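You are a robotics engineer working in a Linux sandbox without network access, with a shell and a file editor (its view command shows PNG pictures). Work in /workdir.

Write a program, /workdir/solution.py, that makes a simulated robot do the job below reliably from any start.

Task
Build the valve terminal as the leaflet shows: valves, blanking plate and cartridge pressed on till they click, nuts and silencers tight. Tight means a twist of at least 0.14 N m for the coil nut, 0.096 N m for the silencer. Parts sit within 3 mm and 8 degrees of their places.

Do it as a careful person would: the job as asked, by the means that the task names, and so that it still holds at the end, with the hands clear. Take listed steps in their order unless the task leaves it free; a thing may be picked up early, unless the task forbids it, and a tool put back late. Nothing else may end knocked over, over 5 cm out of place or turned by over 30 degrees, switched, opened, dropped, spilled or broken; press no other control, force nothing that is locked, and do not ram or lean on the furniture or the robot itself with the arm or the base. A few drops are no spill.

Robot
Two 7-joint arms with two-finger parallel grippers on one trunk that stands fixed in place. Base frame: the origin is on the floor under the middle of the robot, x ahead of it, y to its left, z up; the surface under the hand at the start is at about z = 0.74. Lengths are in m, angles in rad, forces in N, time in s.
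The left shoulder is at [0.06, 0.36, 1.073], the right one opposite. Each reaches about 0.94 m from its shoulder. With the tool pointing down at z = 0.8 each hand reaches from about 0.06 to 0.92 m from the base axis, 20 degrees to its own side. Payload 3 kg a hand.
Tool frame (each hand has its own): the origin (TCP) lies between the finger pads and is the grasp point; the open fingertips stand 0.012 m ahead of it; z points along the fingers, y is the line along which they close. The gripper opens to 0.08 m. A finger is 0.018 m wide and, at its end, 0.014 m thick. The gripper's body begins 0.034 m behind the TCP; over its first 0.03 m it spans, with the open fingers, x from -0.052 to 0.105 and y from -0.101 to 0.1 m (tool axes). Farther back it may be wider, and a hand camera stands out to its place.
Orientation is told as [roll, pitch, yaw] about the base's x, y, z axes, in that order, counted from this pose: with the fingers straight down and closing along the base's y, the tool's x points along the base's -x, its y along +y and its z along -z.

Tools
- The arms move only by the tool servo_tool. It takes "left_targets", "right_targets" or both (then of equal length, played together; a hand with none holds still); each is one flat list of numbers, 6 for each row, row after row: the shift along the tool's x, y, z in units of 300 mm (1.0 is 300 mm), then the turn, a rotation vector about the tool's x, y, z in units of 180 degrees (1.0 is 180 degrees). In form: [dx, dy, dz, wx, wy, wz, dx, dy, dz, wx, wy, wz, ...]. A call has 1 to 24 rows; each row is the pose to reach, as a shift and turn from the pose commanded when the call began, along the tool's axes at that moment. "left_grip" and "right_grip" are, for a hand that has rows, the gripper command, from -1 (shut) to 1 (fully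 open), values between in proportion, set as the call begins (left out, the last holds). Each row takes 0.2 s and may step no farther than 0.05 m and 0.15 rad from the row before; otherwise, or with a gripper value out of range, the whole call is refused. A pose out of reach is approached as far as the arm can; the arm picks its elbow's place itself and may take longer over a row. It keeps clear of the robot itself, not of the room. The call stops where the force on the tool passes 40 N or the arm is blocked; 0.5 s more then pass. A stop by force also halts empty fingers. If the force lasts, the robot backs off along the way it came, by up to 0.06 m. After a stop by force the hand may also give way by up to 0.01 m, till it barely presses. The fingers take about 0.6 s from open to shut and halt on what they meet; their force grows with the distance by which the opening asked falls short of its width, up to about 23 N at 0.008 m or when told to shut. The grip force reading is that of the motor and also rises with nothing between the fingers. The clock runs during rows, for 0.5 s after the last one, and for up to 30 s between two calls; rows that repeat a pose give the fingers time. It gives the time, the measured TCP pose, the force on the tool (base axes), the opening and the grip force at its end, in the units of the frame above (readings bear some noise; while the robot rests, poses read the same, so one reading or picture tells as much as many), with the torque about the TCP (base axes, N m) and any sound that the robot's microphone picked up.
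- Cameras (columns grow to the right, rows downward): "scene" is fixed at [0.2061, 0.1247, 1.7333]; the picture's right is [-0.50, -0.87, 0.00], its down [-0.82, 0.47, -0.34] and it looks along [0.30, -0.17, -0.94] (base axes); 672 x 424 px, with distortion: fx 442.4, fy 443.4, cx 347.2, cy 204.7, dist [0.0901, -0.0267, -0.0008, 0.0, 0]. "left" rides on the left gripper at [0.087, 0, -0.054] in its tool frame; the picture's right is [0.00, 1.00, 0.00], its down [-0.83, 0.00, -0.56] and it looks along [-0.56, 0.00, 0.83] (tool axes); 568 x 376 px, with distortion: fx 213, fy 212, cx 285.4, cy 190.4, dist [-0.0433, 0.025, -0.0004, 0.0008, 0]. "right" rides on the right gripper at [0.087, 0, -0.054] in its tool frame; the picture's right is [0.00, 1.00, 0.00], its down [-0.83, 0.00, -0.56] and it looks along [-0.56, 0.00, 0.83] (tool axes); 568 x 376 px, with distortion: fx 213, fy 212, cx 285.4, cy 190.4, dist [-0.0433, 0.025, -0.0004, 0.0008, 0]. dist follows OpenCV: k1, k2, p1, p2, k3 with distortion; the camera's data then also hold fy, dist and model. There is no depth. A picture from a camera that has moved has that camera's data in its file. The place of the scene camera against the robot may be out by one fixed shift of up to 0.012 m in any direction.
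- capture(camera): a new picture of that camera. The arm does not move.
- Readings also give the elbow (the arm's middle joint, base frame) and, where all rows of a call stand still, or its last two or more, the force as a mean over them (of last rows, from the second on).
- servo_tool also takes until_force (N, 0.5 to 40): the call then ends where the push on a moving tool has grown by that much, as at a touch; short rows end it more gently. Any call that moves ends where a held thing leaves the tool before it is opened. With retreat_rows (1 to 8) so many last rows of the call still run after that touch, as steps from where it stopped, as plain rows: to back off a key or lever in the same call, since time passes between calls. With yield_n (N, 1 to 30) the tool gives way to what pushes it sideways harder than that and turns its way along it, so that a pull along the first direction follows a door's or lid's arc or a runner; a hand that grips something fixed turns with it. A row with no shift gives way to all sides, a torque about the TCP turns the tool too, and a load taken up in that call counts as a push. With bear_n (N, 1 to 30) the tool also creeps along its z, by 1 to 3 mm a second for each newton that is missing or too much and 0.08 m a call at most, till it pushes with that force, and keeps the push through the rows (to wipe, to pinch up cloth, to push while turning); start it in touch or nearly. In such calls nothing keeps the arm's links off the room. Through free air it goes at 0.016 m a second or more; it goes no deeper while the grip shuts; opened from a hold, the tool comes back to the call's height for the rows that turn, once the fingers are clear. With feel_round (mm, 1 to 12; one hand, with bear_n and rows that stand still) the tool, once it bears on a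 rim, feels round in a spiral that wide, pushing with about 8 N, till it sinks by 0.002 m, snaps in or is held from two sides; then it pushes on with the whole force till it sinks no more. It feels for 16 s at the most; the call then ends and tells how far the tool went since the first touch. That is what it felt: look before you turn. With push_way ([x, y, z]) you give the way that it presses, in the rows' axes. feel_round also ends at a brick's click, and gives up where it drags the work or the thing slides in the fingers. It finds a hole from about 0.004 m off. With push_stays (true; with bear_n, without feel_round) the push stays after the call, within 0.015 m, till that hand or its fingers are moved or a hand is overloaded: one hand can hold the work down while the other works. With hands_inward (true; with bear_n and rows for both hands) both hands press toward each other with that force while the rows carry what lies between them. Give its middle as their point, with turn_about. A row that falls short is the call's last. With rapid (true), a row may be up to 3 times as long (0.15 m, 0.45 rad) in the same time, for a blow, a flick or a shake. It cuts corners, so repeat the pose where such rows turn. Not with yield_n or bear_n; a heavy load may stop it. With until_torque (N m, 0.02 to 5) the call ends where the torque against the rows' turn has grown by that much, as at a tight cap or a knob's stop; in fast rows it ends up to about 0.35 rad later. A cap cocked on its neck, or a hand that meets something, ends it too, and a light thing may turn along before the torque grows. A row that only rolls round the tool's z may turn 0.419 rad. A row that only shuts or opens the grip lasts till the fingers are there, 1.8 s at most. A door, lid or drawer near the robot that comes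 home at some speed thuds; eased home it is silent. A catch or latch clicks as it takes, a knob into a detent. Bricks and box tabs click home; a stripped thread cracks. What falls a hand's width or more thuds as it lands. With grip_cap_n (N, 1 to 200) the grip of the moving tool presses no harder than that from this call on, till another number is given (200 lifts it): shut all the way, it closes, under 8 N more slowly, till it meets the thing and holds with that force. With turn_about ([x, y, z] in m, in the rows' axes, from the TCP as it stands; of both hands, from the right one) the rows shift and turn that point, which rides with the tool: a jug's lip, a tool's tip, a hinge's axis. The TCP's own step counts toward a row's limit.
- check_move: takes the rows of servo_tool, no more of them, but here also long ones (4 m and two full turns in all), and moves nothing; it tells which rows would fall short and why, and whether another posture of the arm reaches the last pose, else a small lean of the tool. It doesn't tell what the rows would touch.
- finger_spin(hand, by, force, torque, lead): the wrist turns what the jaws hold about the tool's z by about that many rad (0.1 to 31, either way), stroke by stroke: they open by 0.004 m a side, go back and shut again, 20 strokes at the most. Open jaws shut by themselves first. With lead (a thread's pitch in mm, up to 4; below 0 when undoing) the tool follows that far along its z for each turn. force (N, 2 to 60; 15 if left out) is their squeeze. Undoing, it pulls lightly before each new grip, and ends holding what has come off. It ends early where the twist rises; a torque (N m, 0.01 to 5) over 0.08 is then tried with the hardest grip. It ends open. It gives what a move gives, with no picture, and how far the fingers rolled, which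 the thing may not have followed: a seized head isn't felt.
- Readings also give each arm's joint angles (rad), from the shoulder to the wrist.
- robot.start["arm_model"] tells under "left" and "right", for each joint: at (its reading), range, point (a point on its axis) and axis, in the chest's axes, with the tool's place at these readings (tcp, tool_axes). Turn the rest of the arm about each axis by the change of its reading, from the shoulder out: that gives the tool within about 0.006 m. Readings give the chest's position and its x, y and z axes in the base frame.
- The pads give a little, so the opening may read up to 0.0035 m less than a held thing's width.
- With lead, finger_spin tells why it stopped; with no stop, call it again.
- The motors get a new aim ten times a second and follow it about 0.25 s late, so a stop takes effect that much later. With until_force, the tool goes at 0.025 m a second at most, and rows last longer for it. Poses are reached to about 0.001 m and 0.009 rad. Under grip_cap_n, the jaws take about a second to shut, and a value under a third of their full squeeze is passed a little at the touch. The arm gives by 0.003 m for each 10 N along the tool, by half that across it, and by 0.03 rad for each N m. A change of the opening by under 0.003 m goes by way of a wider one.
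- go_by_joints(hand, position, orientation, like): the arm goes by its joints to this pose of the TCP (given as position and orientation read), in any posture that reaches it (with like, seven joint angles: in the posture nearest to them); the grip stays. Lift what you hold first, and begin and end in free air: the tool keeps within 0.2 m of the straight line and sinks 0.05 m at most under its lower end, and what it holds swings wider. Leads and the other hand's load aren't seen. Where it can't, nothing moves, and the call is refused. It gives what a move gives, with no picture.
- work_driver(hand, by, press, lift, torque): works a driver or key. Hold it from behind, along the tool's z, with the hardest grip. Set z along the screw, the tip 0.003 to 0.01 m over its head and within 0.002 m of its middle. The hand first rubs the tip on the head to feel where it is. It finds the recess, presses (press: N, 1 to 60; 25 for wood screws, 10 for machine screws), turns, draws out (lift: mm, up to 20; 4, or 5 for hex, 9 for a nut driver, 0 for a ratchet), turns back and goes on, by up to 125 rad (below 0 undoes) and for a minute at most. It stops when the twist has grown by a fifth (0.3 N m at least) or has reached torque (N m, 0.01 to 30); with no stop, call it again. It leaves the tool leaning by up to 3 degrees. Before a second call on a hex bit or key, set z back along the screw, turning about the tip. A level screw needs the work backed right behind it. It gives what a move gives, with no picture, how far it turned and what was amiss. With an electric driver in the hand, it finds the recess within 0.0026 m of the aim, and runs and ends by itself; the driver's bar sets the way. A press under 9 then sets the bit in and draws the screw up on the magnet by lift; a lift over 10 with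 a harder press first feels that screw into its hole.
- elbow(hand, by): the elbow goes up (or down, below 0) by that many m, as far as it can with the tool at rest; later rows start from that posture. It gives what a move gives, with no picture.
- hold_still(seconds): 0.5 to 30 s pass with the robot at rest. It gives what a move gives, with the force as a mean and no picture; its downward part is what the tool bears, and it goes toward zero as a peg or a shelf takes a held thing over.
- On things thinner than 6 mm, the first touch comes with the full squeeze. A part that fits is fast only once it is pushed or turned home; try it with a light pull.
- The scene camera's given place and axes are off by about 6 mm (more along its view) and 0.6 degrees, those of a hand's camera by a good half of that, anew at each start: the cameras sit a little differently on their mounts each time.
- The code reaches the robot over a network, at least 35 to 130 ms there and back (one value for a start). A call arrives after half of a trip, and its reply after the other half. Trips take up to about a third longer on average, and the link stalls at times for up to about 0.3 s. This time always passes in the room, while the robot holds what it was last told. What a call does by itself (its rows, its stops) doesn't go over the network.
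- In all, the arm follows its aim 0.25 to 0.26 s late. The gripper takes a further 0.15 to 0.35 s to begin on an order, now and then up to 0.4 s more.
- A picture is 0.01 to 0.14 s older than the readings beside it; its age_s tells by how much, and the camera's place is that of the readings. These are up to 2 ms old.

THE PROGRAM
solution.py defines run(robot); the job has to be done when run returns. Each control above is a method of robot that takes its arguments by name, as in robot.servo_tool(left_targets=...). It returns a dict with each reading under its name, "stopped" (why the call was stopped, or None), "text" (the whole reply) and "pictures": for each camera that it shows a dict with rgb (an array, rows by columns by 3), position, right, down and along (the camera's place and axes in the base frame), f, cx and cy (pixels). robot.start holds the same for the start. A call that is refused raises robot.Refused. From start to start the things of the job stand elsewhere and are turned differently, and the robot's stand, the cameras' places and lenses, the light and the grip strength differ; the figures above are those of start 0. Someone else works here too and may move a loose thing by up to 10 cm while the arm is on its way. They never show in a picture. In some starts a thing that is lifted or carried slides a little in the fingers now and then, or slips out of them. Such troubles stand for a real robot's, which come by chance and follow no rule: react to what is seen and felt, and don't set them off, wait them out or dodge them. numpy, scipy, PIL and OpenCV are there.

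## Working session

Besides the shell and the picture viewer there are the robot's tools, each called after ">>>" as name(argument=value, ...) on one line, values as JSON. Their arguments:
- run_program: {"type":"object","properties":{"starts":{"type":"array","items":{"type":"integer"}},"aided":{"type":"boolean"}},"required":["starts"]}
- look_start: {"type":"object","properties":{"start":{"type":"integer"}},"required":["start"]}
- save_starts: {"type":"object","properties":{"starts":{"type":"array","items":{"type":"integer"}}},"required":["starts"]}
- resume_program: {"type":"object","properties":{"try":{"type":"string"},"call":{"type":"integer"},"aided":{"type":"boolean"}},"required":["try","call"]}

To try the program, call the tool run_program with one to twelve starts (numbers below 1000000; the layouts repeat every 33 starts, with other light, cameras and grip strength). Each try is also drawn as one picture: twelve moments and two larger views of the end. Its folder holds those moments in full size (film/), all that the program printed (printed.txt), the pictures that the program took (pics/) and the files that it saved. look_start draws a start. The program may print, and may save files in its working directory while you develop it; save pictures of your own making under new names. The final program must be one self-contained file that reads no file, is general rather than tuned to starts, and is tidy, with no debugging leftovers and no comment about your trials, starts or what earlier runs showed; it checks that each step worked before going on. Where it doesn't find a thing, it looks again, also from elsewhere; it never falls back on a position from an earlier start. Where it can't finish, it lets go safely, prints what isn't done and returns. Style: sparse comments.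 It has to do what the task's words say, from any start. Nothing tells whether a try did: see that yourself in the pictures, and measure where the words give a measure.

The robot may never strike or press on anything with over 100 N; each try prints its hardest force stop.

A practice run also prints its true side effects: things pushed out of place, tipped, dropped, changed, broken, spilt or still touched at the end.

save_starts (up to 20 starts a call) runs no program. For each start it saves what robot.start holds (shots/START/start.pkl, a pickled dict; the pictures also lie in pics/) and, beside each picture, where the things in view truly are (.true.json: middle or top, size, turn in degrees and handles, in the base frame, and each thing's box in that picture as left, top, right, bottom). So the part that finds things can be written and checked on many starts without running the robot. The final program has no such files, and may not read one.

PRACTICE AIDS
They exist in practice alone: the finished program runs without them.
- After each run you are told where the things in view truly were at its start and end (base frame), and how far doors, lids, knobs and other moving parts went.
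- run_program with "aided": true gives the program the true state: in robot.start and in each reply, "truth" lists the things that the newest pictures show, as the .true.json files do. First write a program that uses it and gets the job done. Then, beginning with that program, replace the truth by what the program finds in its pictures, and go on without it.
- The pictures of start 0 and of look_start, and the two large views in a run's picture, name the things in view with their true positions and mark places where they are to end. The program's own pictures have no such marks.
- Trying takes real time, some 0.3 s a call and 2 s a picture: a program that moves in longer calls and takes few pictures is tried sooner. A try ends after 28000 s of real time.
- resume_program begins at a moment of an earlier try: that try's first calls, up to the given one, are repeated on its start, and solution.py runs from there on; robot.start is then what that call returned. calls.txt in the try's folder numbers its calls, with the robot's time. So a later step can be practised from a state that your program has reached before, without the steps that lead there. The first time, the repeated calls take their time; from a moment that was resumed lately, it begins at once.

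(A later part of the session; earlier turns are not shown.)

```bash
cd /workdir && cat src/h_bench.py src/g_plan.py
```

```text
# ---------------------------------------------------------------- looking and moving

class Bench:
    """Knows where the parts are, and moves the hands among them."""

    # Targets on a hand's own half of the board, and the yaws to see them from.
    TOUR = ((-170, 170, 180), (-40, 230, 90), (40, 150, 0), (-130, 150, 0), (-40, 80, -90))

    def __init__(self, robot):
        self.rig, self.rng = Rig(robot), np.random.default_rng(0)
        self.arms = list(self.rig.arms.values())
        self.loose, self.gone, self.fitted, self.load, self.daring = [], [], [], None, 0
        views = [self.unpack(picture, name) for name, picture in robot.start["pictures"].items()]
        self.calibration = Calibration(find_board(views))
        for view in views:
            if view.name in SIDE:
                self.calibration.add(view)
        self.rig.board = self.calibration.board()

    def room(self, *absent):
        return Room([part for part in self.loose + self.fitted if part not in absent], self.daring)

    def carried(self, arm):
        """The part in the hand, where it now is."""
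        return [Part(self.load.kind, arm.pose @ self.load.pose)] if self.load else []

    def jaws(self, name, tool):
        return [apply(tool, P) for solid in JAW for P in jaws(solid.corners, self.rig.arms[name].width)]

    def unpack(self, picture, name):
        view = View(picture, name)
        return view.without(self.jaws(name, view.pose @ inv(CAMERA)), 6 * MM) if name in SIDE else view

    def look(self, arm):
        """A picture of the hand camera, placed by the board's lines; it also corrects the hand's own pose."""
        picture = self.rig.call("capture", camera=arm.name)["pictures"][arm.name]
        things = self.loose + self.fitted + self.carried(arm)
        lines = self.unpack(picture, arm.name).without([body for part in things for body in part.bodies])
        self.calibration.add(lines)
        self.calibration.place(lines)
        self.rig.board = self.calibration.board()
        arm.bias = lines.pose @ inv(self.calibration.expected(arm.name, lines.given, self.calibration.state))
        view = View(picture, arm.name)
        view.pose, view.measured, view.information = lines.pose, lines.measured, lines.information
        return view.without(self.jaws(arm.name, arm.pose), 2.5 * MM)

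    def play(self, arm, poses, opening=None, **options):
        """Runs through the poses; returns why the hand was stopped, if it was."""
        stopped = arm.play(poses, opening, **options)["stopped"] or ""
        if self.load and (arm.width < self.load.width - 4 * MM or "left the tool" in stopped):
            name, self.load = self.load.kind.name, None
            raise Mishap(f"the {name} slipped out of the fingers")
        return stopped

    def use(self, arm):
        """Makes this the working arm; the other one gets out of the way."""
        for other in self.arms:
            if other.swivel > 1.5 if other is arm else other.miss(other.berth) > 0.05:
                self.travel(other, other.berth)
                LOG("berth", other.name, other.read("joint angles"))
                if other.swivel > 0.3:
                    other.unwind()
                    LOG("unwound", other.read("joint angles"), other.miss(other.berth) * 1000)
        self.arms.sort(key=lambda other: other is not arm)

    def travel(self, arm, goal, opening=None):
        """Goes over everything to the goal, or to the lowest safe pose above it."""
        room, start = self.room(), arm.pose
        points = [PALM, fingers(arm.width, opening or arm.width)]
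        points = np.vstack(points + ([apply(self.load.pose, self.load.kind.marks)] if self.load else []))
        goal = shifted(goal, max(0, room.ceiling(goal[None], points) - goal[2, 3]) * Z)
        way = np.concatenate([[start], arm.path(start, goal, 0.045, 0.28)])
        way[:, 2, 3] = way[:, 2, 3].clip(room.ceiling(np.concatenate([[start], arm.path(start, goal, 0.01, 0.06)]), points))
        rise, sink = straight(start, way[0], 0.04), straight(way[-1], goal, 0.04)
        if rise:
            rise = rise + rise[-1:]
            if opening is not None:
                self.play(arm, rise, rapid=True)
                rise = []
        stopped = self.play(arm, rise + list(way[1:]) + [way[-1]] + sink + sink[-1:], opening, rapid=True)
        if not stopped and arm.miss(goal) > 6 * MM:
            stopped = self.play(arm, list(arm.path(arm.pose, goal)) + [goal], rapid=True)
        if stopped or arm.miss(goal) > 10 * MM:
            raise Mishap(f"the {arm.name} hand did not get through")

    def feel(self, arm, goal, force=5):
        """Moves straight toward the goal; True if the hand touched something on the way."""
        return bool(self.play(arm, straight(arm.pose, goal, 4.5 * MM) or [goal], until_force=force))

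    def trim(self, arm, goal, point, slack=0.3 * MM):
        """Corrects the hand till this point of it is upright over where it belongs."""
        for _ in range(4):
            miss = difference(goal, arm.pose, point)
            if norm(miss[:2]) < slack and abs(miss[2]) < MM and norm(miss[3:]) < 0.012:
                break
            if self.play(arm, [goal] * 2, until_force=6):
                break

    def snapshot(self, arm, target, yaw, distance):
        """A view of the target from the nearest stance that the arm can take, or None."""
        turns, slants = (a.ravel() for a in np.meshgrid([0, 25, -25, 50, -50, 90, -90], [10, 22, 35, 48]))
        tools = np.array([arm.gaze(target, distance, yaw + turn * DEG, slant * DEG) for turn, slant in zip(turns, slants)])
        costs = abs(turns) / 60 + slants / 25 + 0.1 * strain(arm, tools)
        if np.isfinite(costs.min()):
            self.use(arm)
            self.travel(arm, tools[costs.argmin()], 0.08)
            return self.look(arm)

    def tour(self, jitter):
        views = []
        for arm in list(self.arms):
            stops = [(np.array([x, arm.side * y, 0]) * MM, -arm.side * yaw * DEG) for x, y, yaw in self.TOUR]
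            stops = [(p + self.rng.normal(0, 0.03, 3) * [1, 1, 0] * jitter, yaw + self.rng.normal(0, 0.6) * jitter) for p, yaw in stops]
            rolls = [arm.polar(self.rig.board @ T)[5] for T in [arm.pose] + [frame(p, attitude(yaw)) for p, yaw in stops]]
            order = np.argsort(rolls[1:])[::1 if rolls[0] < np.mean(rolls[1:]) else -1]
            views += [self.snapshot(arm, *stops[k], 0.23) for k in order]
        return views

    def close_ups(self, spot, count, distance):
        views, yaw = [], self.rng.uniform(-0.5, 0.5)
        arms = sorted(self.arms, key=lambda arm: -arm.side * spot[1] - 0.1 * (arm is self.arms[0]))
        for turn in (0, 1.8, -1.8)[:count]:
            views.append(self.snapshot(arms[0], spot, yaw + turn, distance) or self.snapshot(arms[1], spot, yaw + turn, distance))
        return views

    def missing(self):
        counts = {kind: n - sum(part.kind is kind for part in self.loose + self.fitted) for kind, n in STOCK.items()}
        return {kind: n for kind, n in counts.items() if n > 0}

    def take_stock(self, views):
        """Forgets the parts that the views show to be gone, and looks in them for the missing ones."""
        views = [view for view in views if view]
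        for view in views:
            self.calibration.place(view)
        for part in list(self.loose):
            sights = [self.sight_of(part, view) for view in sorted(views, key=lambda view: norm(view.eye - part.centre))[:2]]
            if shows(sights, part) and quality(sights, part.kind, part.pose) < 0.2:
                self.forget(part)
        known = self.loose + self.fitted
        for part in find_parts([Sight(view, known) for view in views], self.missing(), known, self.rng):
            self.loose.append(part)
            for old in self.gone:
                if old.kind is part.kind and part.kind.apart(old.pose, part.pose) < 4 * MM:
                    part.doubts, part.failures = old.doubts, old.failures

    def forget(self, part):
        self.loose.remove(part)
        self.gone.append(part)

    def search(self, kind, spot=None):
        """Looks till no part is missing; if need be, till none of this kind is."""
        if spot is not None:
            self.take_stock(self.close_ups(spot, 2, 0.25))
        for jitter in range(4):
            if self.missing() and (jitter < 2 or kind in self.missing()):
                self.take_stock(self.tour(min(jitter, 1)))

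    def sight_of(self, part, view):
        """The view without the parts that may hide this one."""
        nearer = [other for other in self.loose + self.fitted if norm(other.centre - view.eye) < norm(part.centre - view.eye)]
        return Sight(view.without([body for other in nearer for body in other.bodies]))


def straight(start, goal, step):
    d = difference(goal, start)
    n = int(np.ceil(max(norm(d[:3]) - MM, 0) / step))
    return [nudge(start, d * (i + 1) / n) for i in range(n)]


def shows(sights, part):
    """Whether a good share of the part would be seen."""
    return likeness(sights, part.kind, part.pose[None], True)[1, 0] > 0.1 * part.kind.fine[2].sum()


# ---------------------------------------------------------------- planning

SPARE = 9 * MM
TALLEST = 66 * MM


def cloud(solids, step):
    shape = Shape(solids, 0.7 * step)
    return np.float32(np.vstack([shape.corners, shape.edge[:, 0], shape.skin(step)[0]]))


PALM = np.vstack([cloud(HOUSING, 11 * MM), cloud([WRIST], 35 * MM)])
FINGER = cloud(JAW, 7 * MM)
KNUCKLES = np.vstack([solid.corners for solid in HOUSING + [WRIST]])


def fingers(*openings):
    return np.float32(np.vstack(jaws(FINGER, *openings)))


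def lean_of(tools):
    return np.pi - tilt_of(tools)


def upward(tools):
    """The steepest way up along which the fingers leave a part without touching it."""
    closing = tools[..., :3, 1]
    return unit(Z - closing * closing[..., 2:])


# The point between the pads, how far it lies ahead of the TCP, the width there, the yaws of the hand, and a cost.
# Holds that cost 2 or more only serve to move a part.
ANYHOW, ACROSS, LENGTHWISE, ASKEW, ENDWISE = range(0, 360, 15), (0, 180), (90, 270), (-18, 18, 162, 198), None
HOLDS = {
    **dict.fromkeys(VALVES, [((6, 0, 46), 0, 9, ANYHOW, 0), ((6, 0, 51), 4, 9, ANYHOW, 0.4)]),
    PLATE: [((0, 0, 11), 7, 43.4, LENGTHWISE, 0), ((0, 0, 10), 6, 25.4, ACROSS, 0.2), ((0, 0, 10), 6, 32.5, ASKEW, 3),
            ((0, 0, 7.8), 4, 15.6, ENDWISE, 2)],
    COIL: [((0, 0, 22), 6, 25.2, ACROSS, 0), ((0, 0, 26), 8, 25.2, ACROSS, 0.4), ((0, 0, 15), 3, 25.2, ACROSS, 0.5),
           ((7, 0, 18), 7, 45.2, LENGTHWISE, 1), ((0, 0, 25), 7, 32.3, ASKEW, 3), ((0, 0, 15.8), 3, 31.6, ENDWISE, 2)],
    NUT: [((0, 0, 6.5), 8, 21.2, ANYHOW, 0), ((0, 0, 8.5), 8, 21.2, ANYHOW, 0.5), ((0, 0, 6), 6, 12, ENDWISE, 2)],
    CARTRIDGE: [((0, 0, 25), 8, 15.6, ANYHOW, 0), ((0, 0, 18), 6, 15.6, ANYHOW, 0.3), ((0, 0, 15.3), 7, 30.6, ENDWISE, 2)],
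    SILENCER: [((0, 0, 29), 7, 14.6, ANYHOW, 0), ((0, 0, 16), 7, 18.6, ANYHOW, 0.3), ((0, 0, 18.2), 6, 36.5, ENDWISE, 2)],
}
TEETER = {**dict.fromkeys(VALVES, 16), PLATE: 28, COIL: 20, NUT: 28, CARTRIDGE: 8, SILENCER: 8}


@functools.cache
def grips(kind):
    """Tool poses in the part's frame that touch it with the pads alone: poses, widths, costs, which are makeshift."""
    if kind in VALVES[1:]:
        return grips(VALVES[0])
    rows, palm = [], PALM[norm(PALM, axis=1) < 65 * MM]
    for point, depth, width, yaws, cost in HOLDS[kind]:
        yaw, pitch = (a.ravel() * DEG for a in np.meshgrid(yaws or ACROSS, np.arange(-24, 24) * 7.5))
        axes = attitude(yaw, pitch) if yaws else rot(90 * DEG * X) @ attitude(yaw, pitch)
        for seat, extra in (((0, 0, depth), 0), ((0, 0, 9), 0.6), ((4.5, 0, 8), 1), ((-4.5, 0, 8), 1)):
            tools = frame(np.array(point) * MM, axes) @ frame(-np.array(seat) * MM)
            hand = np.vstack([palm, fingers((width + 5) * MM)])[::2]
            gaps = np.array([kind.shape.gap(apply(tool, hand)).min() for tool in tools])
            rows += [(tool, width * MM, cost + extra, extra > 0 or cost >= 2) for tool in tools[gaps > MM]]
    return [np.array(column) for column in zip(*rows)]


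class Room:
    """The heights that the hand has to clear: the kit, and a funnel for what stands round the board, wider with daring."""

    def __init__(self, parts, daring=0):
        self.relief = Relief(parts)
        x, y = (corner + np.arange(n) * MM for corner, n in zip(Relief.CORNER, self.relief.map.shape[::-1]))
        back, side = x - 0.155 - 0.015 * daring, abs(y)[:, None] - 0.323
        behind = np.where(back > 0, np.minimum(1.9 * back, 0.27), -1)
        beside = np.where((side > 0) & (x > -0.205), 0.053 + (2 * (side - 0.02 * daring)).clip(0, 0.1), -1)
        self.maps = [np.maximum(self.relief.map, np.float32(np.maximum(behind, beside)))]
        for size in (5, 7, 11):
            self.maps.append(cv2.dilate(self.maps[-1], cv2.getStructuringElement(cv2.MORPH_ELLIPSE, (size, size))))

    def crowding(self, tools, width):
        """A cost for how near things come to the hand, open or shut on that width; inf where they touch it."""
        points = np.vstack([fingers(width, width + SPARE), PALM])
        palm = points[:, 2] < -33 * MM
        costs = np.zeros(len(tools))
        for i in range(0, len(tools), 200):
            P = apply(np.float32(tools[i:i + 200]), points)
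            cells = self.relief.cell(P)
            for heights, extra, cost in zip(self.maps[1:], (1, 2.5, 5), (np.inf, 1.2, 0.4)):
                costs[i:i + 200][(P[..., 2] - lookup(heights, cells) < (1.4 + extra * palm) * MM).any(-1)] += cost
        return costs

    def ceiling(self, tools, points):
        """The height of the TCP at which these points of the hand pass well over everything."""
        P = apply(np.float32(tools), np.float32(points))
        ground = np.maximum(lookup(self.maps[-1], self.relief.cell(P)), TALLEST)
        return float((tools[:, 2, 3] + (ground + 10 * MM - P[..., 2]).max(-1)).max())


def strain(arm, tools):
    """A cost for holding the tool at these poses and rising from them; inf where the arm can't."""
    if not len(tools):
        return np.zeros(0)
    fine = arm.solve(np.concatenate([tools, shifted(tools, 0.06 * Z)]))[1].reshape(2, -1).all(0)
    P = apply(tools, KNUCKLES)
    for other in arm.rig.arms.values():
        fine &= norm((P - apply(inv(arm.rig.board), other.shoulder))[..., :2], axis=-1).min(-1) > 0.13
        if other is not arm:
            fine &= norm((P - other.berth[:3, 3])[..., :2], axis=-1).min(-1) > 0.17
    radius = arm.polar(arm.rig.board @ tools)[:, 0]
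    return np.where(fine, (radius / 0.85) ** 4 + (lean_of(tools) / (50 * DEG)) ** 2, np.inf)


class Plan:
    """A part, how an arm takes it and where it puts it; then is the cost of fitting it from there, if it is only put down."""

    def __init__(self, cost, arm, part, grip, width, goal):
        self.cost, self.arm, self.part, self.grip, self.width, self.goal = cost, arm, part, grip, width, goal
        self.then = None


def crowding(room, tools, widths):
    costs = np.zeros(len(tools))
    for width in np.unique(widths):
        costs[widths == width] = room.crowding(tools[widths == width], width)
    return costs


def takings(part, room, arms, pitch=np.pi):
    """For each arm, the grips by which it can take the part: their poses, widths and costs, cheapest first."""
    poses, widths, costs, makeshift = grips(part.kind)
    tools = part.pose @ poses
    tips = apply(tools, np.array([(x, y, 12) for x in (-9, 9) for y in (-1, 1)]) * MM)
    keep = (lean_of(poses) <= pitch) & (lean_of(tools) < 66 * DEG) & (abs(tools[:, 2, 1]) < 0.7)
    keep &= (tips[..., 2] > room.relief.height(tips)).all(-1) & (~makeshift | (pitch > 30 * DEG))
    poses, widths, tools = poses[keep], widths[keep], tools[keep]
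    costs = costs[keep] + 3 * tools[:, 2, 1] ** 2 + crowding(room, tools, widths)
    for failure in part.failures:
        costs += 4 * np.exp(-norm(difference(tools, failure)[:, 3:], axis=1) ** 2 / 0.3)
    slanted = np.isfinite(costs) & (abs(tools[:, 2, 1]) > 0.05)
    costs[slanted] += np.where(np.isinf(crowding(room, shifted(tools[slanted], 0.02 * upward(tools[slanted])), widths[slanted])), np.inf, 0)
    keep = np.isfinite(costs)
    for arm in arms:
        total = costs[keep] + strain(arm, tools[keep])
        order = np.argsort(total)[:np.isfinite(total).sum()]
        if len(order):
            yield arm, poses[keep][order], widths[keep][order], total[order]


def plan_fit(part, goal, room, arms):
    """The best way to take an upright part straight to its place, or None."""
    if tilt_of(part.pose) > 3 * DEG:
        return None
    plans = []
    for arm, poses, widths, costs in takings(part, room, arms, 23 * DEG):
        goals = np.tile(goal, (len(poses), 1, 1))
        if part.kind.round:
            yaws = np.arctan2(-poses[:, 0, 1], poses[:, 1, 1])
            alike = np.unique(np.round(np.c_[poses[:, 2], widths], 4) + 0.0, axis=0, return_index=True)[1]
            i, spin = (a.ravel() for a in np.meshgrid(alike, np.array(ANYHOW) * DEG))
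            poses, widths, costs, goals = poses[i], widths[i], costs[i], goal @ frame(R=rot((spin - yaws[i])[:, None] * Z))
        tools = goals @ poses
        costs = costs + crowding(room, tools, widths) + 4 * lean_of(poses)
        keep = np.isfinite(costs)
        costs[keep] += strain(arm, tools[keep])
        rolls = [arm.polar(arm.rig.board @ T)[:, 5] for T in (part.pose @ poses, tools)]
        costs += 0.04 * abs(rolls[1] - rolls[0]) + 0.3 * rolls[1] * (part.kind is NUT) + 0.3 * (arm is not arms[0])
        k = costs.argmin()
        plans.append(Plan(costs[k], arm, part, poses[k], widths[k], goals[k]))
    return min((plan for plan in plans if np.isfinite(plan.cost)), key=lambda plan: plan.cost, default=None)


def clearings(room, near, shun=(), count=10):
    """Free places on the board, spread out, and their costs: they lie near some points and away from others."""
    bare = np.uint8(abs(room.relief.map) < MM / 2)
    xs, ys = np.arange(BOARD_X[0] + 35, -75, 10) * MM, np.arange(BOARD_Y[0] + 40, BOARD_Y[1] - 39, 10) * MM
    spots = np.stack(np.broadcast_arrays(xs[:, None], ys, 0), -1).reshape(-1, 3)
    free = lookup(cv2.distanceTransform(bare, cv2.DIST_L2, 3), room.relief.cell(spots)) * MM
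    costs = 40 * (0.06 - free).clip(0) + 300 * (0.03 - free).clip(0) + sum(2 * norm(spots - p, axis=1) for p in near)
    costs += sum(60 * (0.16 - norm(spots - p, axis=1)).clip(0) for p in shun)
    chosen = []
    for k in np.argsort(costs):
        if len(chosen) < count and free[k] > 0.022 and (norm(spots[chosen] - spots[k], axis=1) > 0.05).all():
            chosen.append(k)
    return spots[chosen], costs[chosen]


def plan_rests(part, places, room, arms):
    """Ways to take a part and stand it on one of the places (or at least lay it there), best first."""
    kind, (spots, spot_costs), plans = part.kind, places, []
    leans = np.r_[np.array([0, 0.5, -0.5, 1, -1]) * TEETER[kind], 90, -90, 0] * DEG
    lying = abs(tilt_of(part.pose) - 90 * DEG) < 25 * DEG
    for arm, poses, widths, costs in takings(part, room, arms):
        alike = np.unique(np.round(np.c_[poses[:, 2], widths, poses[:, 0, 1] * (not kind.round)], 4) + 0.0, axis=0, return_index=True)[1]
        i, k = (a.ravel() for a in np.meshgrid(alike, range(len(leans))))
        rests = frame(R=rot(poses[i, :3, 1] * leans[k, None]))
        rests[k == 7, :3, :3] = part.pose[:3, :3]
        rests[:, 2, 3] = -apply(rests, kind.shape.corners)[..., 2].min(-1)
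        tools = rests @ poses[i]
        total = costs[i] + np.array([0, 0.7, 0.7, 1.8, 1.8, 8, 8, 7.5 if lying else np.inf])[k] + (lean_of(tools) / (50 * DEG)) ** 2
        total[(abs(poses[i, 2, 1]) > 0.5) & (k != 7)] = np.inf
        total[apply(tools, np.vstack([KNUCKLES, FINGER]))[..., 2].min(-1) < 2.6 * MM] = np.inf
        best = np.argsort(total)[:min(8, np.isfinite(total).sum())]
        n, s, yaw = (a.ravel() for a in np.meshgrid(best, range(len(spots)), np.arange(0, 360, 30) * DEG))
        goals = frame(spots[s], rot(yaw[:, None] * Z)) @ frame(-apply(rests[n], kind.core[None])[:, 0] * [1, 1, 0]) @ rests[n]
        tools = goals @ poses[i[n]]
        total = total[n] + spot_costs[s] + crowding(room, tools, widths[i[n]]) + 0.3 * (arm is not arms[0])
        keep = np.isfinite(total)
        total[keep] += strain(arm, tools[keep]) + 0.1 * norm(rotvec(goals[keep, :3, :3]), axis=1) * (not kind.round)
        plans += [Plan(total[m], arm, part, poses[i[n[m]]], widths[i[n[m]]], goals[m]) for m in np.flatnonzero(np.isfinite(total))]
    return sorted(plans, key=lambda plan: plan.cost)


def at_rest(kind, pose):
    """Where a part that is let go at this pose comes to rest."""
    if tilt_of(pose) > 45 * DEG:
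        return pose
    corners = apply(pose, kind.shape.corners)
    pivot = kind.shape.corners[corners[:, 2] < corners[:, 2].min() + 0.3 * MM].mean(0)
    return nudge(pose, np.r_[0, 0, 0, swing(pose[:3, 2], Z)], pivot)


def twirl(tool, axis, angles):
    """The tool turned clockwise round the upright line through axis."""
    return frame(axis, rot(-np.asarray(angles)[..., None] * Z)) @ frame(-axis) @ tool


def plan_stroke(axis, width, room, arms):
    """The arm, first tool pose and angle of the best stroke for turning a part that is held at the point axis."""
    step, best = 0.1, (0.0, None, None, 0.0)
    angles = np.arange(-25, 26) * step
    for pitch in (0, 8, -8, 14, -14, 21, -21):
        for arm in arms:
            tool = frame(axis, attitude(0, pitch * DEG)) @ frame(-8 * MM * Z) @ frame(-abs(pitch) * 0.1 * MM * Z)
            roll = arm.polar(arm.rig.board @ frame(axis, attitude(0)))[5]
            tools = twirl(tool, axis, arm.sense * arm.range[6].mean() - roll + angles)
            fine = (room.crowding(tools, width) < 1) & np.isfinite(strain(arm, tools))
            ends = np.flatnonzero(np.diff(np.r_[0, fine, 0])).reshape(-1, 2)
            for first, last in ends:
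                angle = (last - 1 - first) * step
                pace = angle / (3.5 + angle * (3 if pitch else 1) + 0.05 * abs(pitch)) * (1 if arm is arms[0] else 0.8)
                if pace > best[0]:
                    best = pace, arm, tools[first], angle
        if best[3] > 2.5:
            break
    return best[1:]
```

```bash
cd /workdir && ls; ls tries 2>/dev/null | tail -30; cat dev/rep.py dev/t_tight.py dev/t_fake.py
```

```text
__pycache__
data
dev
pics
runs
shots
solution.py
src
start0
tmp
tools_mont.py
tr.py
import pickle
def stream(run):
    f=open(f'/workdir/runs/{run}/replies.pkl','rb'); out=[]
    while True:
        try: out.append(pickle.load(f))
        except EOFError: return out
import sys,re
for run in sys.argv[1:]:
    print('==',run); line='';on=False;n=0
    for l in open(f'/workdir/runs/{run}/log.txt'):
        w=l.split()
        if 'screwed' in l: on=True; line='S%s:'%w[3]; y0=None; n=0; last=None; continue
        if on and w[2]=='roll':
            m=re.search(r'\] (-?[\d.]+) \d+ yaw (-?\d+)',l)
            if m:
                y=int(m[2]); y0=y if y0 is None else y0
                if last and int(w[0])-last>1 and not tw: line+=' |'
                line+=' %d'%round(float(m[1])*100)+('(%d)'%((y0-y+180)%360-180) if n%6==0 else ''); n+=1; last=int(w[0]); tw=False
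        elif on and w[2]=='twist': line+='<%s>'%w[3][:4]; tw=True
        elif on and w[2]=='heard:': line+=' '+w[3]
        elif on and w[2] in('prod','PRINT','press'): print(line[:420], 'END(%d)'%((y0-y+180)%360-180)); on=False
"""Smoke test: recorded tour, then a kinematic stand-in with a crude world."""
import sys,inspect,time
exec(open('/workdir/dev/replay.py').read())
from scipy.spatial.transform import Rotation
src=open(sys.argv[1] if len(sys.argv)>1 else '/workdir/solution.py').read()
if 'import pickle, time, traceback' in src: src=src[:src.index('import pickle, time, traceback')]
def log(*a):
    if a[0] in('plan','screwed','prod'): print(*['%.2f'%x if isinstance(x,float) else x for x in a])
ns={'LOG':log,'TRUTH':lambda *a:None,'YAW':lambda *a:None}; exec(compile(src,'sol','exec'),ns)
np.set_printoptions(precision=1,suppress=True)
frame,rot,DOWN=ns['frame'],ns['rot'],ns['DOWN']
class Fake(Replay):
    def __getattr__(s,name):
        def call(**k):
            if 'state' not in s.__dict__: s.state=dict(s.start,pictures={}); s.caps=[x[2] for x in s.s[1:] if x[0]=='capture']
            if name=='capture' and s.k<10:
                s.pic=r=s.caps[s.k]
                for p in r['pictures'].values(): p['rgb']=cv2.imread(s.pics[s.k])[...,::-1].copy()
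                s.k+=1; return r
            s.i+=1; st=s.state; stack=[f.function for f in inspect.stack(0)]
            if name=='capture':
                h=k['camera'];T=pose(st,h)@ns['CAMERA'];p=dict(next(iter(s.pic['pictures'].values())))
                p.update(rgb=np.full_like(p['rgb'],90),position=T[:3,3],right=T[:3,0],down=T[:3,1],along=T[:3,2])
                return dict(stopped=None,text='',pictures={h:p})
            if name!='servo_tool': return dict(st)
            h='left' if 'left_targets' in k else 'right'; rows=np.reshape(k[h+'_targets'],(-1,6)); assert len(rows)<=24
            P=frame(rows[:,:3]*.3,rot(rows[:,3:]*np.pi)); D=np.linalg.inv(np.concatenate([[np.eye(4)],P[:-1]]))@P
            w=ns['rotvec'](D[:,:3,:3]); m=3 if k.get('rapid') else 1
            assert (np.linalg.norm(D[:,:3,3],axis=1)<=.05*m).all(),stack
            assert ((np.linalg.norm(w,axis=1)<=.15*m)|((np.linalg.norm(w[:,:2],axis=1)<1e-3)&(abs(w[:,2])<.419))).all(),(stack,w)
            T=pose(st,h)@P[-1]; st[h+'_position']=T[:3,3]; st[h+'_orientation']=Rotation.from_matrix(T[:3,:3]@DOWN).as_euler('xyz')
            st['text']='';st['stopped']=None; st[h+'_wrist_force']=[0,0,-2*('holds_fast' in stack)+30*('press' in stack)]; st.pop(h+'_mean force',None)
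            if h+'_grip' in k:
                st[h+'_width']=(k[h+'_grip']+1)*.04
                if k[h+'_grip']==-1 and 'prod' not in stack: st[h+'_width']=next((f.frame.f_locals['plan'].width for f in inspect.stack(0) if f.function in('take','mount')),.02)
            if 'press' in stack and 'snap_on' in stack and len(rows)==3: st['text']='heard: snap'
            st[h+'_ft_torque']=[0,0,.2*('tighten' in stack)]; st[h+'_joint angles']=[0,0,.5,0,0,0,0]
            return dict(st)
        return call
def pose(st,h): return frame(st[h+'_position'],Rotation.from_euler('xyz',st[h+'_orientation']).as_matrix()@DOWN)
ns['Hands'].confirm=lambda *a:True
r=Fake('014_start27',10**6); ns['run'](r); print(r.i,'calls',time.process_time())
```

```bash
cd /workdir && ls runs | tail -15; ls runs/016_start9; python3 dev/t_tight.py 016_start9 016_start10 016_start12 016_start18 | cut -c1-330
```

```text
015_start6
015_start7
015_start8
016_start10
016_start11
016_start12
016_start13
016_start15
016_start16
016_start17
016_start18
016_start19
016_start20
016_start22
016_start9
calls.txt
film
film.png
log.txt
pics
printed.txt
replies.pkl
solution.py
== 016_start9
S6.03: 2(0) 9 6 4 6 10 12(9) 10 8 9 7 10 15(13) 15 14 10 3 10 | 11(14) 12 16 13 9 4 4(15) 7 14 9 11 9 8(16) 13 12 11 10 10 | 9(17) 9 13 18<9.00> 7 9 3(18) 9 12 15 8 8 4(18) 11 17<9.00> 18<9.50> 9 11 | 11(19) 7 8 13 13 9 5(20) 1 8 15 10 9 8(20) 12 16<10.2> 16<9.75> 13 11 | 14(21) 10 11 10 10 13 4(21) 4 5 9 13 17<10.7> 13(22) 4 10
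S5.72: 3(0) 10 7 12 14 16 10(1) 7 4 13 16 14 7(1) 10 7 14 19<13.0> 11 | 14(2) 6 14 11 13 15 12(2) 11 -2 3 10 13 13(3) 5 9 17 18<11.5> 13 | 12(3) 13 5 10 10 14 9(3) 8 6 6 9 12 8(4) 11 2 13 19<12.0> 12 | 9(4) 15 7 11 15 16<13.0> 9(4) 7 9 5 10 18<10.2> 11(5) 10 9 12 17<10.0> 15 | 17(5)<13.0> 10 10 9 13 17<10.2> 21(6)<14.2> 9 11 3 8
S5.72: 3(0) 8 8 3 8 15 21(1)<11.7> 13 11 5 8 12 7(1) 16 8 9 18<11.7> 21<14.7> 13(1) 8 10 4 7 15 19(1)<13.0> 12 11 6 7 14 14(2) 14 10 6 14 20<13.0> 10(2) 15 8 8 9 14 18(2)<14.2> 15 5 10 2 10 17(3)<13.0> 18<11.2> 13 12 11 20<14.5> 9(3) 21<14.7> 17<12.7> 9 6 10 19(3)<13.2> 14 14 7 -2 8 14(3) 8 11 7 12 14 | 5(3) 14 8 9 7 3 17(4)<13.
S5.72: 2(0) 16 13 11 12 9 15(1) 14 8 12 6 7 11(1) 12 6 11 4 12 | 10(1) 20<11.2> 16 11 9 13 15(2) 17 8 11 4 7 16(2) 15 12 8 12 9 | 9(2) 11 12 8 9 11 19(2)<16.2> 17<14.5> 15 8 9 7 16(2) 11 11 12 8 18<13.2> 8(2) 12 10 13 4 7 16(2)<14.0> 14 13 12 9 7 9(2) 12 12 13 5 16<13.5> 9(2) 12 12 8 8 15 13(3) 17<13.5> 10 8 10 7 7(3) 16<13.0> 1
S5.72: 0(0) 10 14 7 9 7 13(1) 14 14 11 9 3 14(1) 17 11 9 5 16 | 5(1) 9 16 13 3 8 13(1) 16 14 11 9 2 9(1) 19<11.7> 12 8 2 7 | 7(1) 13 16 12 6 7 12(1) 18<13.2> 12 12 11 8 5(1) 16 13 8 13 14 | 7(1) 12 12 10 7 9 16(2)<12.0> 18<14.5> 7 11 7 5 11(2) 17<12.7> 16<11.2> 8 6 14 | 7(2) 13 12 13 5 4 8(2) 20<14.2> 10 10 11 1 7(2) 16<14.5> 15
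S5.72: 1(0) 12 17 12 11 7 14(0) 15 13 10 8 6 6(0) 12 11 13 12 13 | 7(0) 9 13 13 12 10 14(0) 16 17 14 6 1 7(0) 15 16 6 14 8 | 8(0) 14 13 9 7 7 12(0) 17<13.2> 10 9 10 5 11(0) 10 18<13.5> 14 13 13 | 1(0) 7 14 12 10 10 12(1) 17<12.2> 17<13.2> 12 8 1 9(1) 15 13 11 7 14 | 6(1) 9 15 10 9 9 14(1) 18<14.0> 14 11 9 5 9(1) 13 19<13.0> 10 7
S5.72: 4(0) 9 11 7 13 10 11(1) 16 20<14.7> 6 6 -1 10(1) 16 12 14 6 9 | 3(1) 8 11 13 9 11 12(1) 13 16 15 7 7 8(1) 11 11 12 7 11 | 2(1) 6 13 12 9 4 13(1) 14 14 12 11 4 3(1) 15 16 13 9 10 | 2(1) 8 13 16<13.5> 14 6 13(1) 15 18<14.5> 10 13 8 11(1) 12 10 13 8 4 | 8(1) 9 11 13 11 9 9(1) 15 13 11 9 4 4(1) 14 16<12.5> 8 6 7 END(1)
S5.72: 0(0) 2 11 4 11 12 10(1) 16 13 13 10 6 10(1) 12 13 15 8 8 | 3(0) 11 15 9 11 7 7(1) 15 16 11 11 -1 8(1) 12 14 10 6 12 | 6(1) 10 14 16 6 7 8(1) 18<17.0> 19<16.2> 14 9 2 9(1) 13 15 15 8 10 | 4(1) 12 16<13.2> 11 13 9 8(1) 15 18<15.0> 10 9 9 7(1) 15 12 14 10 6 | 8(1) 8 16<14.0> 10 12 8 11(1) 12 17<17.5> snap END(1)
S6.02: 4(0) 12 7 10 13 12 16(5) 13 11 7 8 9 7(6) 7 11 4 11 15 | 13(7) 13 7 4 6 9 15(7) 13 9 10 4 10 10(8) 7 11 6 8 14 | 10(9) 13 14 14 6 9 14(9) 17<10.5> 9 11 3 7 13(10) 13 14 7 8 13 | 3(11) 15 10 8 14 7 11(11) 20<12.0> 14 10 4 8 10(12) 14 12 15 11 14 | 1(12) 8 11 10 12 7 10(13) 15 20<9.25> 12 7 4 7(13) 9 14 14 8 7 END(13)
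S5.72: 0(0) 7 8 8 7 11 8(1) 16 16 15 12 7 5(1) 14 14 13 6 9 | 6(1) 7 14 14 10 6 7(2) 17 17 17 14 7 6(2) 9 12 11 4 7 | 6(2) 6 11 9 14 6 6(3) 12 12 19<11.0> 10 7 8(3) 6 13 7 10 4 | 4(3) 4 11 16<12.2> 12 10 7(3) 11 13 14 10 10 1(4) 9 18<13.0> 12 8 8 | 11(4) 5 10 14 18<12.5> 14 6(4) 11 13 19<12.0> 10 8 8(5) 6 8 16<10.7> 14 8 END(5)
S5.72: 6(0) 8 8 13 15 14 10(0) 7 15 13 11 6 7(0) 7 9 12 15 9 | 11(1) 7 9 15 9 12 11(1) 8 12 16 14 11 7(1) 3 10 15 12 2 | 7(1) 5 9 12 14 13 5(1) 8 13 15 12 6 5(1) 9 9 13 13 10 | 7(2) 7 7 16<10.0> 15 9 6(2) 4 16<11.2> 16<12.0> 10 11 9(2) 6 7 18<12.0> 14 11 | 11(2) 10 8 5 13 9 8(2) 4 12 15 17<12.0> 14 6(3) 7 10 13 12 12 END(3)
S5.72: 3(0) 9 6 10 12 9 5(0) 9 10 13 20<10.7> 11 10(0) 6 6 13 10 11 | 10(0) 9 6 11 10 17 11(0) 8 12 12 9 15 6(1) 6 9 13 12 10 | 9(1) 10 7 8 14 8 7(1) 8 9 10 18<13.5> 15 13(1) 8 7 10 11 13 | 13(1) 10 6 10 12 13 10(1) 1 9 10 16<12.0> 18<12.0> 16(1)<12.2> 11 9 8 13 14 | 14(2) 13 8 11 14 14 11(2) 10 4 16<12.7> 20<14.5> 13 6(2) 10 5 
S5.72: 1(0) 11 5 7 9 12 16(0) 1 5 8 14 13 11(0) 8 8 9 14 10 | 10(0) 9 6 8 16 10 12(0) 9 7 16 13 18<14.7> 14(1) 7 3 10 14 14 | 14(1) 8 10 7 8 14 7(1) 8 7 13 12 15 12(1) 9 3 13 11 11 | 16(1)<11.5> 13 11 3 9 17<14.0> 13(1) 6 7 7 15 15 14(1) 8 6 12 15 15 | 14(1) 12 13 4 4 14 10(1) 8 14 14 14 16<13.7> 13(2) 10 4 10 15 12 END(2)
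S5.72: 2(0) 12 10 5 11 17 12(1) 12 7 11 17 15 16(1) 10 6 10 13 6 | 17(1) 10 11 5 9 19<14.7> 15(1) 13 7 15 16 14 9(1) 11 3 6 11 12 | 12(1) 13 10 2 9 17<11.0> 16(1) 9 7 15 18<11.5> 17<14.0> 14(1) 15 2 9 16 18<10.7> 15(2) 13 12 5 7 11 13(2) 14 10 11 13 19<12.7> 14(2) 8 2 11 13 10 | 14(2) 13 9 7 11 14 14(2) 8 9 10 17<13.5> 17<14.2> 
S5.72: 0(0) 13 7 6 2 14 12(1) 9 7 6 12 18<13.7> 14(1) 12 12 8 12 11 | 24(1)<16.2> 13 7 4 4 9 13(2) 16 8 9 14 17 12(2) 10 9 4 13 20<17.5> 23(2)<14.5> 19<15.5> 14 6 7 14 13(2) 10 10 9 12 16 17(2)<14.2> 7 14 7 13 15 | 22(2)<16.7> END(2)
S6.01: 2(0) 5 11 12 13 9 11(11) 11 7 12 15 12 10(13) 12 7 6 8 12 | 16(13) 12 9 -1 8 11 12(14) 9 6 3 13 17 15(15) 13 10 5 11 15 | 11(16) 13 11 10 3 12 12(16) 10 12 10 13 15 18(17)<10.5> 10 7 12 8 16 | 16(18)<9.75> 16<10.7> 11 9 4 9 11(19) 11 15 6 6 9 13(19) 15 11 8 3 6 | 9(20) 15 15 15 4 5 10(20) 16<9.25> 18<10.0> 8 5 11 20(21)<9
S5.72: -1(0) 13 19<10.2> 13 10 5 5(1) 14 10 11 8 11 13(1) 18<11.7> 15 9 11 5 | 6(2) 15 15 17 11 6 10(2) 9 19<11.7> 11 7 8 13(3) 17 8 10 10 2 | 11(3) 15 20<9.75> 7 14 9 8(3) 11 9 20<11.2> 9 9 6(4) 19<13.0> 17<13.0> 12 8 4 | 8(4) 15 14 16<13.2> 6 9 5(4) 5 14 12 9 8 12(5) 14 18<13.7> 11 9 6 | 2(5) 4 12 18<12.7> 15 13 8(6) 8 10 12 1
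S5.72: 0(0) 10 15 13 6 10 10(0) 6 7 14 11 5 10(0) 12 19<14.0> 13 14 11 | 8(1) 7 17 18<13.0> 14 12 6(1) 4 8 19<13.2> 14 14 10(1) 9 14 16 11 7 | 13(1) 12 11 14 18<13.0> 12 9(2) 6 10 12 16 9 12(2) 15 13 16 18<12.2> 10 | 10(2) 7 9 20<14.2> 21<14.5> 15 11(3) 5 5 11 13 11 10(3) 8 10 20<15.0> 15 10 | 11(3) 11 12 14 15 11 9(3) 5 -1 12 1
S5.72: 2(0) 5 13 10 16 16 15(1) 5 10 13 10 16 10(1) 8 19<13.0> 16 12 11 | 13(1) 8 8 12 20<14.5> 15 14(1) 13 3 9 13 13 10(1) 5 11 16 17 12 | 12(1) 7 8 13 15 11 10(1) 8 6 8 14 12 6(2) 4 14 17<14.0> 12 6 | 14(2) 9 10 14 16<13.5> 16<12.5> 11(2) 9 7 12 20<12.7> 18<14.0> 13(2) 8 10 18<13.0> 19<15.7> 11 | 9(2) 10 12 12 12 14 9(2) 11 6 
S5.72: 2(0) 12 8 12 17 16 13(1) 11 4 11 15 13 12(1) 11 12 12 18<16.0> 12 | 13(1) 12 11 12 16 17 15(1) 6 2 6 21<12.5> 12 10(1) 8 6 14 17 9 | 10(1) 10 9 11 14 15 12(2) 9 5 9 5 15 11(2) 7 9 15 17<15.5> 19<15.5> 13(2) 13 11 9 13 19<17.7> END(2)
S2.98: 12(0) 10 6 6 5 15<12.2> 10(5) 8 10 3 13<6.25> 12 10(7) 17<8.50> 8 6 8 | 12 14(7)<9.00> 12 6 0 13<7.00> 7 15(10)<11.7> 10 8 7 17<9.75> 16<8.50> 5(10) 13<4.75> 10 9 | 8 16<10.7> 10(13) 13<9.50> 9 1 5 17<11.0> 14(13)<11.5> 13<10.2> 13<4.50> 8 8 12<9.75> 13(13)<8.00> 5 1 | 10 11<9.50> 17<12.5> END(13)
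S3.02: -7(0) 3 13<8.25> 9 14<12.2> 8 4(9) 9 -1 10 12 14<9.50> 8(9) 7 7 11 10 | 22<15.5> END(11)
== 016_start10
S6.01: 8(0) 14 19<11.7> 28<12.7> 20<12.0> 16 12(5) 18<12.0> 20<13.2> 25<15.0> 20<14.2> 25<14.2> 18(8)<13.5> 8 12 20<12.7> 19<13.2> 18<12.0> 25(10)<15.0> 16 14 13 15 23<13.7> 21(12)<13.5> 19<14.2> 17 20<14.5> 23<14.7> 30<16.7> 23(14)<17.5> 24<16.2> 15 12 20<15.2> 26<14.7> 24(16)<16.5> 26<17.7> END(16)
S6.02: 0(0) 9 18<9.25> 21<11.7> 17 19<12.5> 14(6) 21<11.5> 22<12.0> 24<12.5> 28<14.2> 19<13.2> 17(9) 10 15 23<12.2> 24<14.7> 21<13.0> 23(11)<13.7> 19<12.7> 13 17 17 20<13.2> 18(12)<11.5> 19<14.0> 20<12.2> 19<10.7> 26<16.5> 34<19.0> snap END(14)
S6.01: 0(0) 12 16 12 12 20<10.0> 18(10)<10.5> 22<12.7> 18<10.2> 14 17 21<11.5> 21(16)<12.7> 25<16.2> 23<16.7> 24<12.7> 20<14.0> 10 | 17(19) 18<11.2> 25<14.0> 29<17.2> 26<16.0> 19<11.7> 15(21) 11 20<12.2> 26<16.2> 24<12.7> 18<12.5> 14(23) 21<15.0> 26<16.7> 27<18.7> END(24)
S2.97: 9(0) 19<4.50> 15<8.00> 10 15<12.7> 24<21.5> END(10)
S3.03: 17(0)<12.2> 25<21.2> END(3)
== 016_start12
S6.02: -2(0) 16 16 18<10.2> 29<15.2> 23<14.2> 22(10)<11.0> 19<10.7> 20<10.5> 20<13.2> 29<16.0> 31<17.2> 28(13)<15.2> 25<13.7> 18<12.7> 16 16 23<14.5> 29(16)<17.2> 28<17.7> 26<18.5> END(17)
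S6.01: 3(0) 19<6.50> 21<10.2> 27<13.5> 21 snap<7.25> 20<10.5> 17(13) 13 23<11.5> 26<10.5> 25<10.0> 21<12.0> 14(15) 7 16 28<12.5> 19<9.50> 17 | 18(16)<14.7> 18<11.0> 14 14 17 19<11.5> 18(17)<12.7> 19<7.00> 21<11.2> 25<13.7> 26<14.5> 23<15.0> 22(19)<10.7> 17 11 15 22<9.75> pop 20<16.7> 29(20)<15.0> 23<15.5> 21<15.7> 15 16 23<16.0>
S6.02: 3(0) 17 22<10.0> 22<10.2> 17 14 20(12)<11.5> 24<13.7> 29<15.7> 29<14.0> 22<17.0> 21<14.2> 18(18)<13.5> 16 20<14.2> 22<14.7> 19<12.5> 19<13.0> 24(20)<17.5> 23<15.5> 18<15.7> 11 16 23<20.5> END(22)
S3.09: 15(0)<12.5> 17<16.2> END(3)
S2.97: 13(0)<0.75> 12 8 21<21.5> END(8)
== 016_start18
S6.01: 4(0) 10 14 15 14 14 16(10) 18<9.50> 18<8.75> 18<9.75> 17 12 18(14)<11.0> 20<10.7> 17 18<11.2> 17 12 | 11(16) 13 23<13.5> 20<14.2> 22<14.0> 20<10.5> 15(19) 9 9 16 15 19<11.7> 16(20) 19<14.5> 23<15.2> 24<15.0> 25<15.7> 20<13.5> 17(22)<12.5> 16 13 21<13.5> 26<15.7> 26<15.2> 22(24)<13.2> 20<13.7> 9 14 19<11.5> 16 17(25)<14.0>
S6.02: 2(0) 14 16 23<8.25> 15 16 17(4) 19<10.2> 13 20<11.5> 27<14.5> 24<13.2> 21(7)<12.2> 12 8 6 21<12.7> 22<11.5> 17(9) 16 15 9 12 19<12.2> 15(10) 14 13 12 20<14.0> 26<14.7> 21(11)<14.7> 17 11 9 13 23<15.7> 24(13)<19.2> END(13)
S6.01: 1(0) 4 12 13 18<9.25> 15 16(15) 19<9.50> 15 10 18<11.5> 17 25(18)<12.0> 18<12.7> 14 10 11 18<10.2> 19(19)<12.2> 24<17.0> 25<12.7> 18<11.7> 16 13 17(21) 16 16 22<12.5> 15 14 23(23)<15.5> 23<16.5> 23<14.7> 21<13.0> 13 13 | 10(24) 24<14.7> 20<16.0> 23<15.0> 21<14.5> 16 11(26) 14 20<15.0> 19<14.0> 20<17.2> END(27)
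S3.01: 14(0)<8.25> 23<10.5> 16<15.5> END(1)Traceback (most recent call last):
  File "/workdir/dev/t_tight.py", line 15, in <module>
    elif on and w[2] in('prod','PRINT','press'): print(line[:420], 'END(%d)'%((y0-y+180)%360-180)); on=False
                                                                               ~~^~
TypeError: unsupported operand type(s) for -: 'NoneType' and 'int'
```

```bash
cd /workdir && for s in 9 15 17 18; do echo == $s; grep -n "did not go on" runs/016_start$s/log.txt; done; grep -n -B45 "did not go on" runs/016_start15/log.txt | cut -c1-190 | head -70
```

```text
== 9
104: 237  375.1 PRINT Mishap: the coil did not go on.
== 15
98: 226  356.5 PRINT Mishap: the coil did not go on.
== 17
83: 192  312.0 PRINT Mishap: the coil did not go on.
== 18
103: 238  393.7 PRINT Mishap: the coil did not go on.
53- 129  244.1 load coil 0.22 0.27 [ 0.09  0.04  0.98 -0.4   0.45  0.13] true-believed [-0.4 -1.4 -0.1] yaw 0/0 tilt 0/0
54- 134  249.5 hover [0. 0. 0.] [-0.33 -0.11 44.29]
55- 135  252.5 touch [-0.1   1.2  -0.01] [0.7 0.6 0.2]
56- 136  253.8 plan coil None 0 right 3.62 [ 98.18 -86.79  15.8 ] 0.00 7.50 [ 28. -25.  62.]
57- 142  263.3 grip 25.20 25.70 29.20 [-0.03  0.1   0.2 ]
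58- 144  265.7 load coil 0.36 1.09 [ 0.24 -0.09 -3.2  -0.44  0.44  0.24] true-believed [-0.1 -0.3  0.5] yaw 1/0 tilt 4/0
59- 149  270.9 hover [0. 0. 0.] [-0.07  0.82 44.69]
60- 150  273.5 touch [0.53 0.01 9.19] [ 1.2 -0.8 -3.8]
61- 151  273.5 load coil 0.45 0.97 [-0.09  0.21  0.65  0.55  0.39 -0.57] true-believed [-0.5 -0.4 -0.3] yaw 1/0 tilt 4/0
62- 156  279.2 hover [-1.  0.  0.] [-0.68 -0.32 45.21]
63- 157  281.8 touch [ 0.24 -0.14  7.01] [ 0.1  0.1 -3.2]
64- 158  281.8 load coil 0.43 0.94 [ 0.01 -0.13 -1.   -0.5   0.7   0.55] true-believed [-0.7 -0.1  0.4] yaw 0/-0 tilt 4/0
65- 163  287.4 hover [-0.31 -0.95  0.  ] [ 0.31 -0.52 44.21]
66- 164  290.2 touch [0.4  0.12 5.7 ] [ 0.4  0.6 -2.3]
67- 165  290.2 load coil 0.44 0.98 [-0.06  0.07  0.14  0.27  1.36 -0.23] true-believed [-0.3 -0.3  0.9] yaw 1/0 tilt 3/0
68- 170  295.8 hover [ 0.81 -0.59  0.  ] [ 0.76 -0.18 43.92]
69- 171  298.4 touch [0.01 0.23 7.52] [ 0.01  0.8  -4.3 ]
70- 172  298.4 load coil 0.51 0.97 [ 0.18 -0.21  0.11 -0.83  1.25  0.9 ] true-believed [-0.6 -0.3  1. ] yaw 0/0 tilt 4/1
71- 174  301.1 hover [0.81 0.59 0.  ] [ 0.77  0.37 44.21]
72- 175  303.6 touch [0.34 0.26 8.91] [ 0.7  0.1 -0.7]
73- 176  303.6 load coil 0.45 0.89 [ 0.02  0.12  0.77  0.52  0.46 -0.36] true-believed [-0.4 -0.4  0. ] yaw 0/-0 tilt 3/0
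74- 180  308.3 hover [-0.31  0.95  0.  ] [-0.45  0.89 44.21]
75- 181  310.9 touch [-0.02  0.01  7.81] [ 1.1 -0.5 -1.8]
76- 182  310.9 load coil 0.42 0.95 [-0.04 -0.01  0.11  0.05 -0.62  0.09] true-believed [-0.5 -0.4 -0.5] yaw 0/0 tilt 3/0
77- 187  316.4 hover [-2.  0.  0.] [-1.7   0.28 44.54]
78- 188  317.6 touch [-1.1   0.38 40.94] [1.5 0.3 0.3]
79- 189  317.6 load coil 0.38 1.11 [ 0.08 -0.08 -0.72 -0.37 -0.01  0.13] true-believed [-0.4 -0.5  0.7] yaw 0/0 tilt 4/0
80- 194  323.2 hover [-1.25 -1.56  0.  ] [-0.83 -1.48 44.75]
81- 195  324.8 touch [ 0.26 -1.11 30.65] [ 2.8  0.6 -0.9]
82- 196  324.8 load coil 0.36 1.00 [ 0.06 -0.08  0.05 -0.39 -0.32  0.05] true-believed [-0.6  0.   0.6] yaw 0/0 tilt 3/0
83- 198  327.6 hover [ 0.45 -1.95  0.  ] [ 0.52 -2.12 44.44]
84- 199  329.9 touch [ 0.48 -0.48 10.84] [ 3.51  5.09 -4.  ]
85- 200  329.9 load coil 0.42 0.96 [-0.07  0.27 -0.43  1.15  0.2  -1.25] true-believed [-0.9  0.3  0.4] yaw 0/-0 tilt 4/1
86- 205  335.4 hover [ 1.8  -0.87  0.  ] [ 1.22 -1.36 44.41]
87- 206  337.9 touch [ 0.48 -0.27 10.31] [-0.2  1.  -1.7]
88- 207  337.9 load coil 0.42 1.03 [-0.01 -0.01  0.26  0.2  -0.02 -0.11] true-believed [-0.8  0.   0.2] yaw 1/0 tilt 4/0
89- 210  341.6 hover [1.8  0.87 0.  ] [ 1.87  0.8  44.51]
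90- 211  343.2 touch [ 1.31  0.29 29.61] [ 0.   0.6 -1. ]
91- 212  343.2 load coil 0.37 1.02 [ 0.07 -0.05  0.21 -0.53 -0.05  0.44] true-believed [-1.   0.4  0.1] yaw 0/0 tilt 4/0
92- 217  348.6 hover [0.45 1.95 0.  ] [ 1.03  2.28 44.66]
93- 218  349.8 touch [ 1.4   1.1  39.06] [ 0.3 -0.7 -1.3]
94- 219  349.8 load coil 0.37 1.06 [ 0.07  0.07 -0.24  0.16 -0.29 -0.66] true-believed [-0.8  0.5  0.9] yaw 0/0 tilt 4/0
95- 224  355.4 hover [-1.25  1.56  0.  ] [-2.19  0.81 45.01]
96- 225  356.5 touch [-2.08  0.71 41.11] [ 0.   0.6 -0. ]
97- 226  356.5 load coil 0.36 1.08 [ 0.04 -0.18 -0.4  -0.49 -0.15  0.45] true-believed [-0.5  0.   0.9] yaw 0/0 tilt 4/0
98: 226  356.5 PRINT Mishap: the coil did not go on.
```

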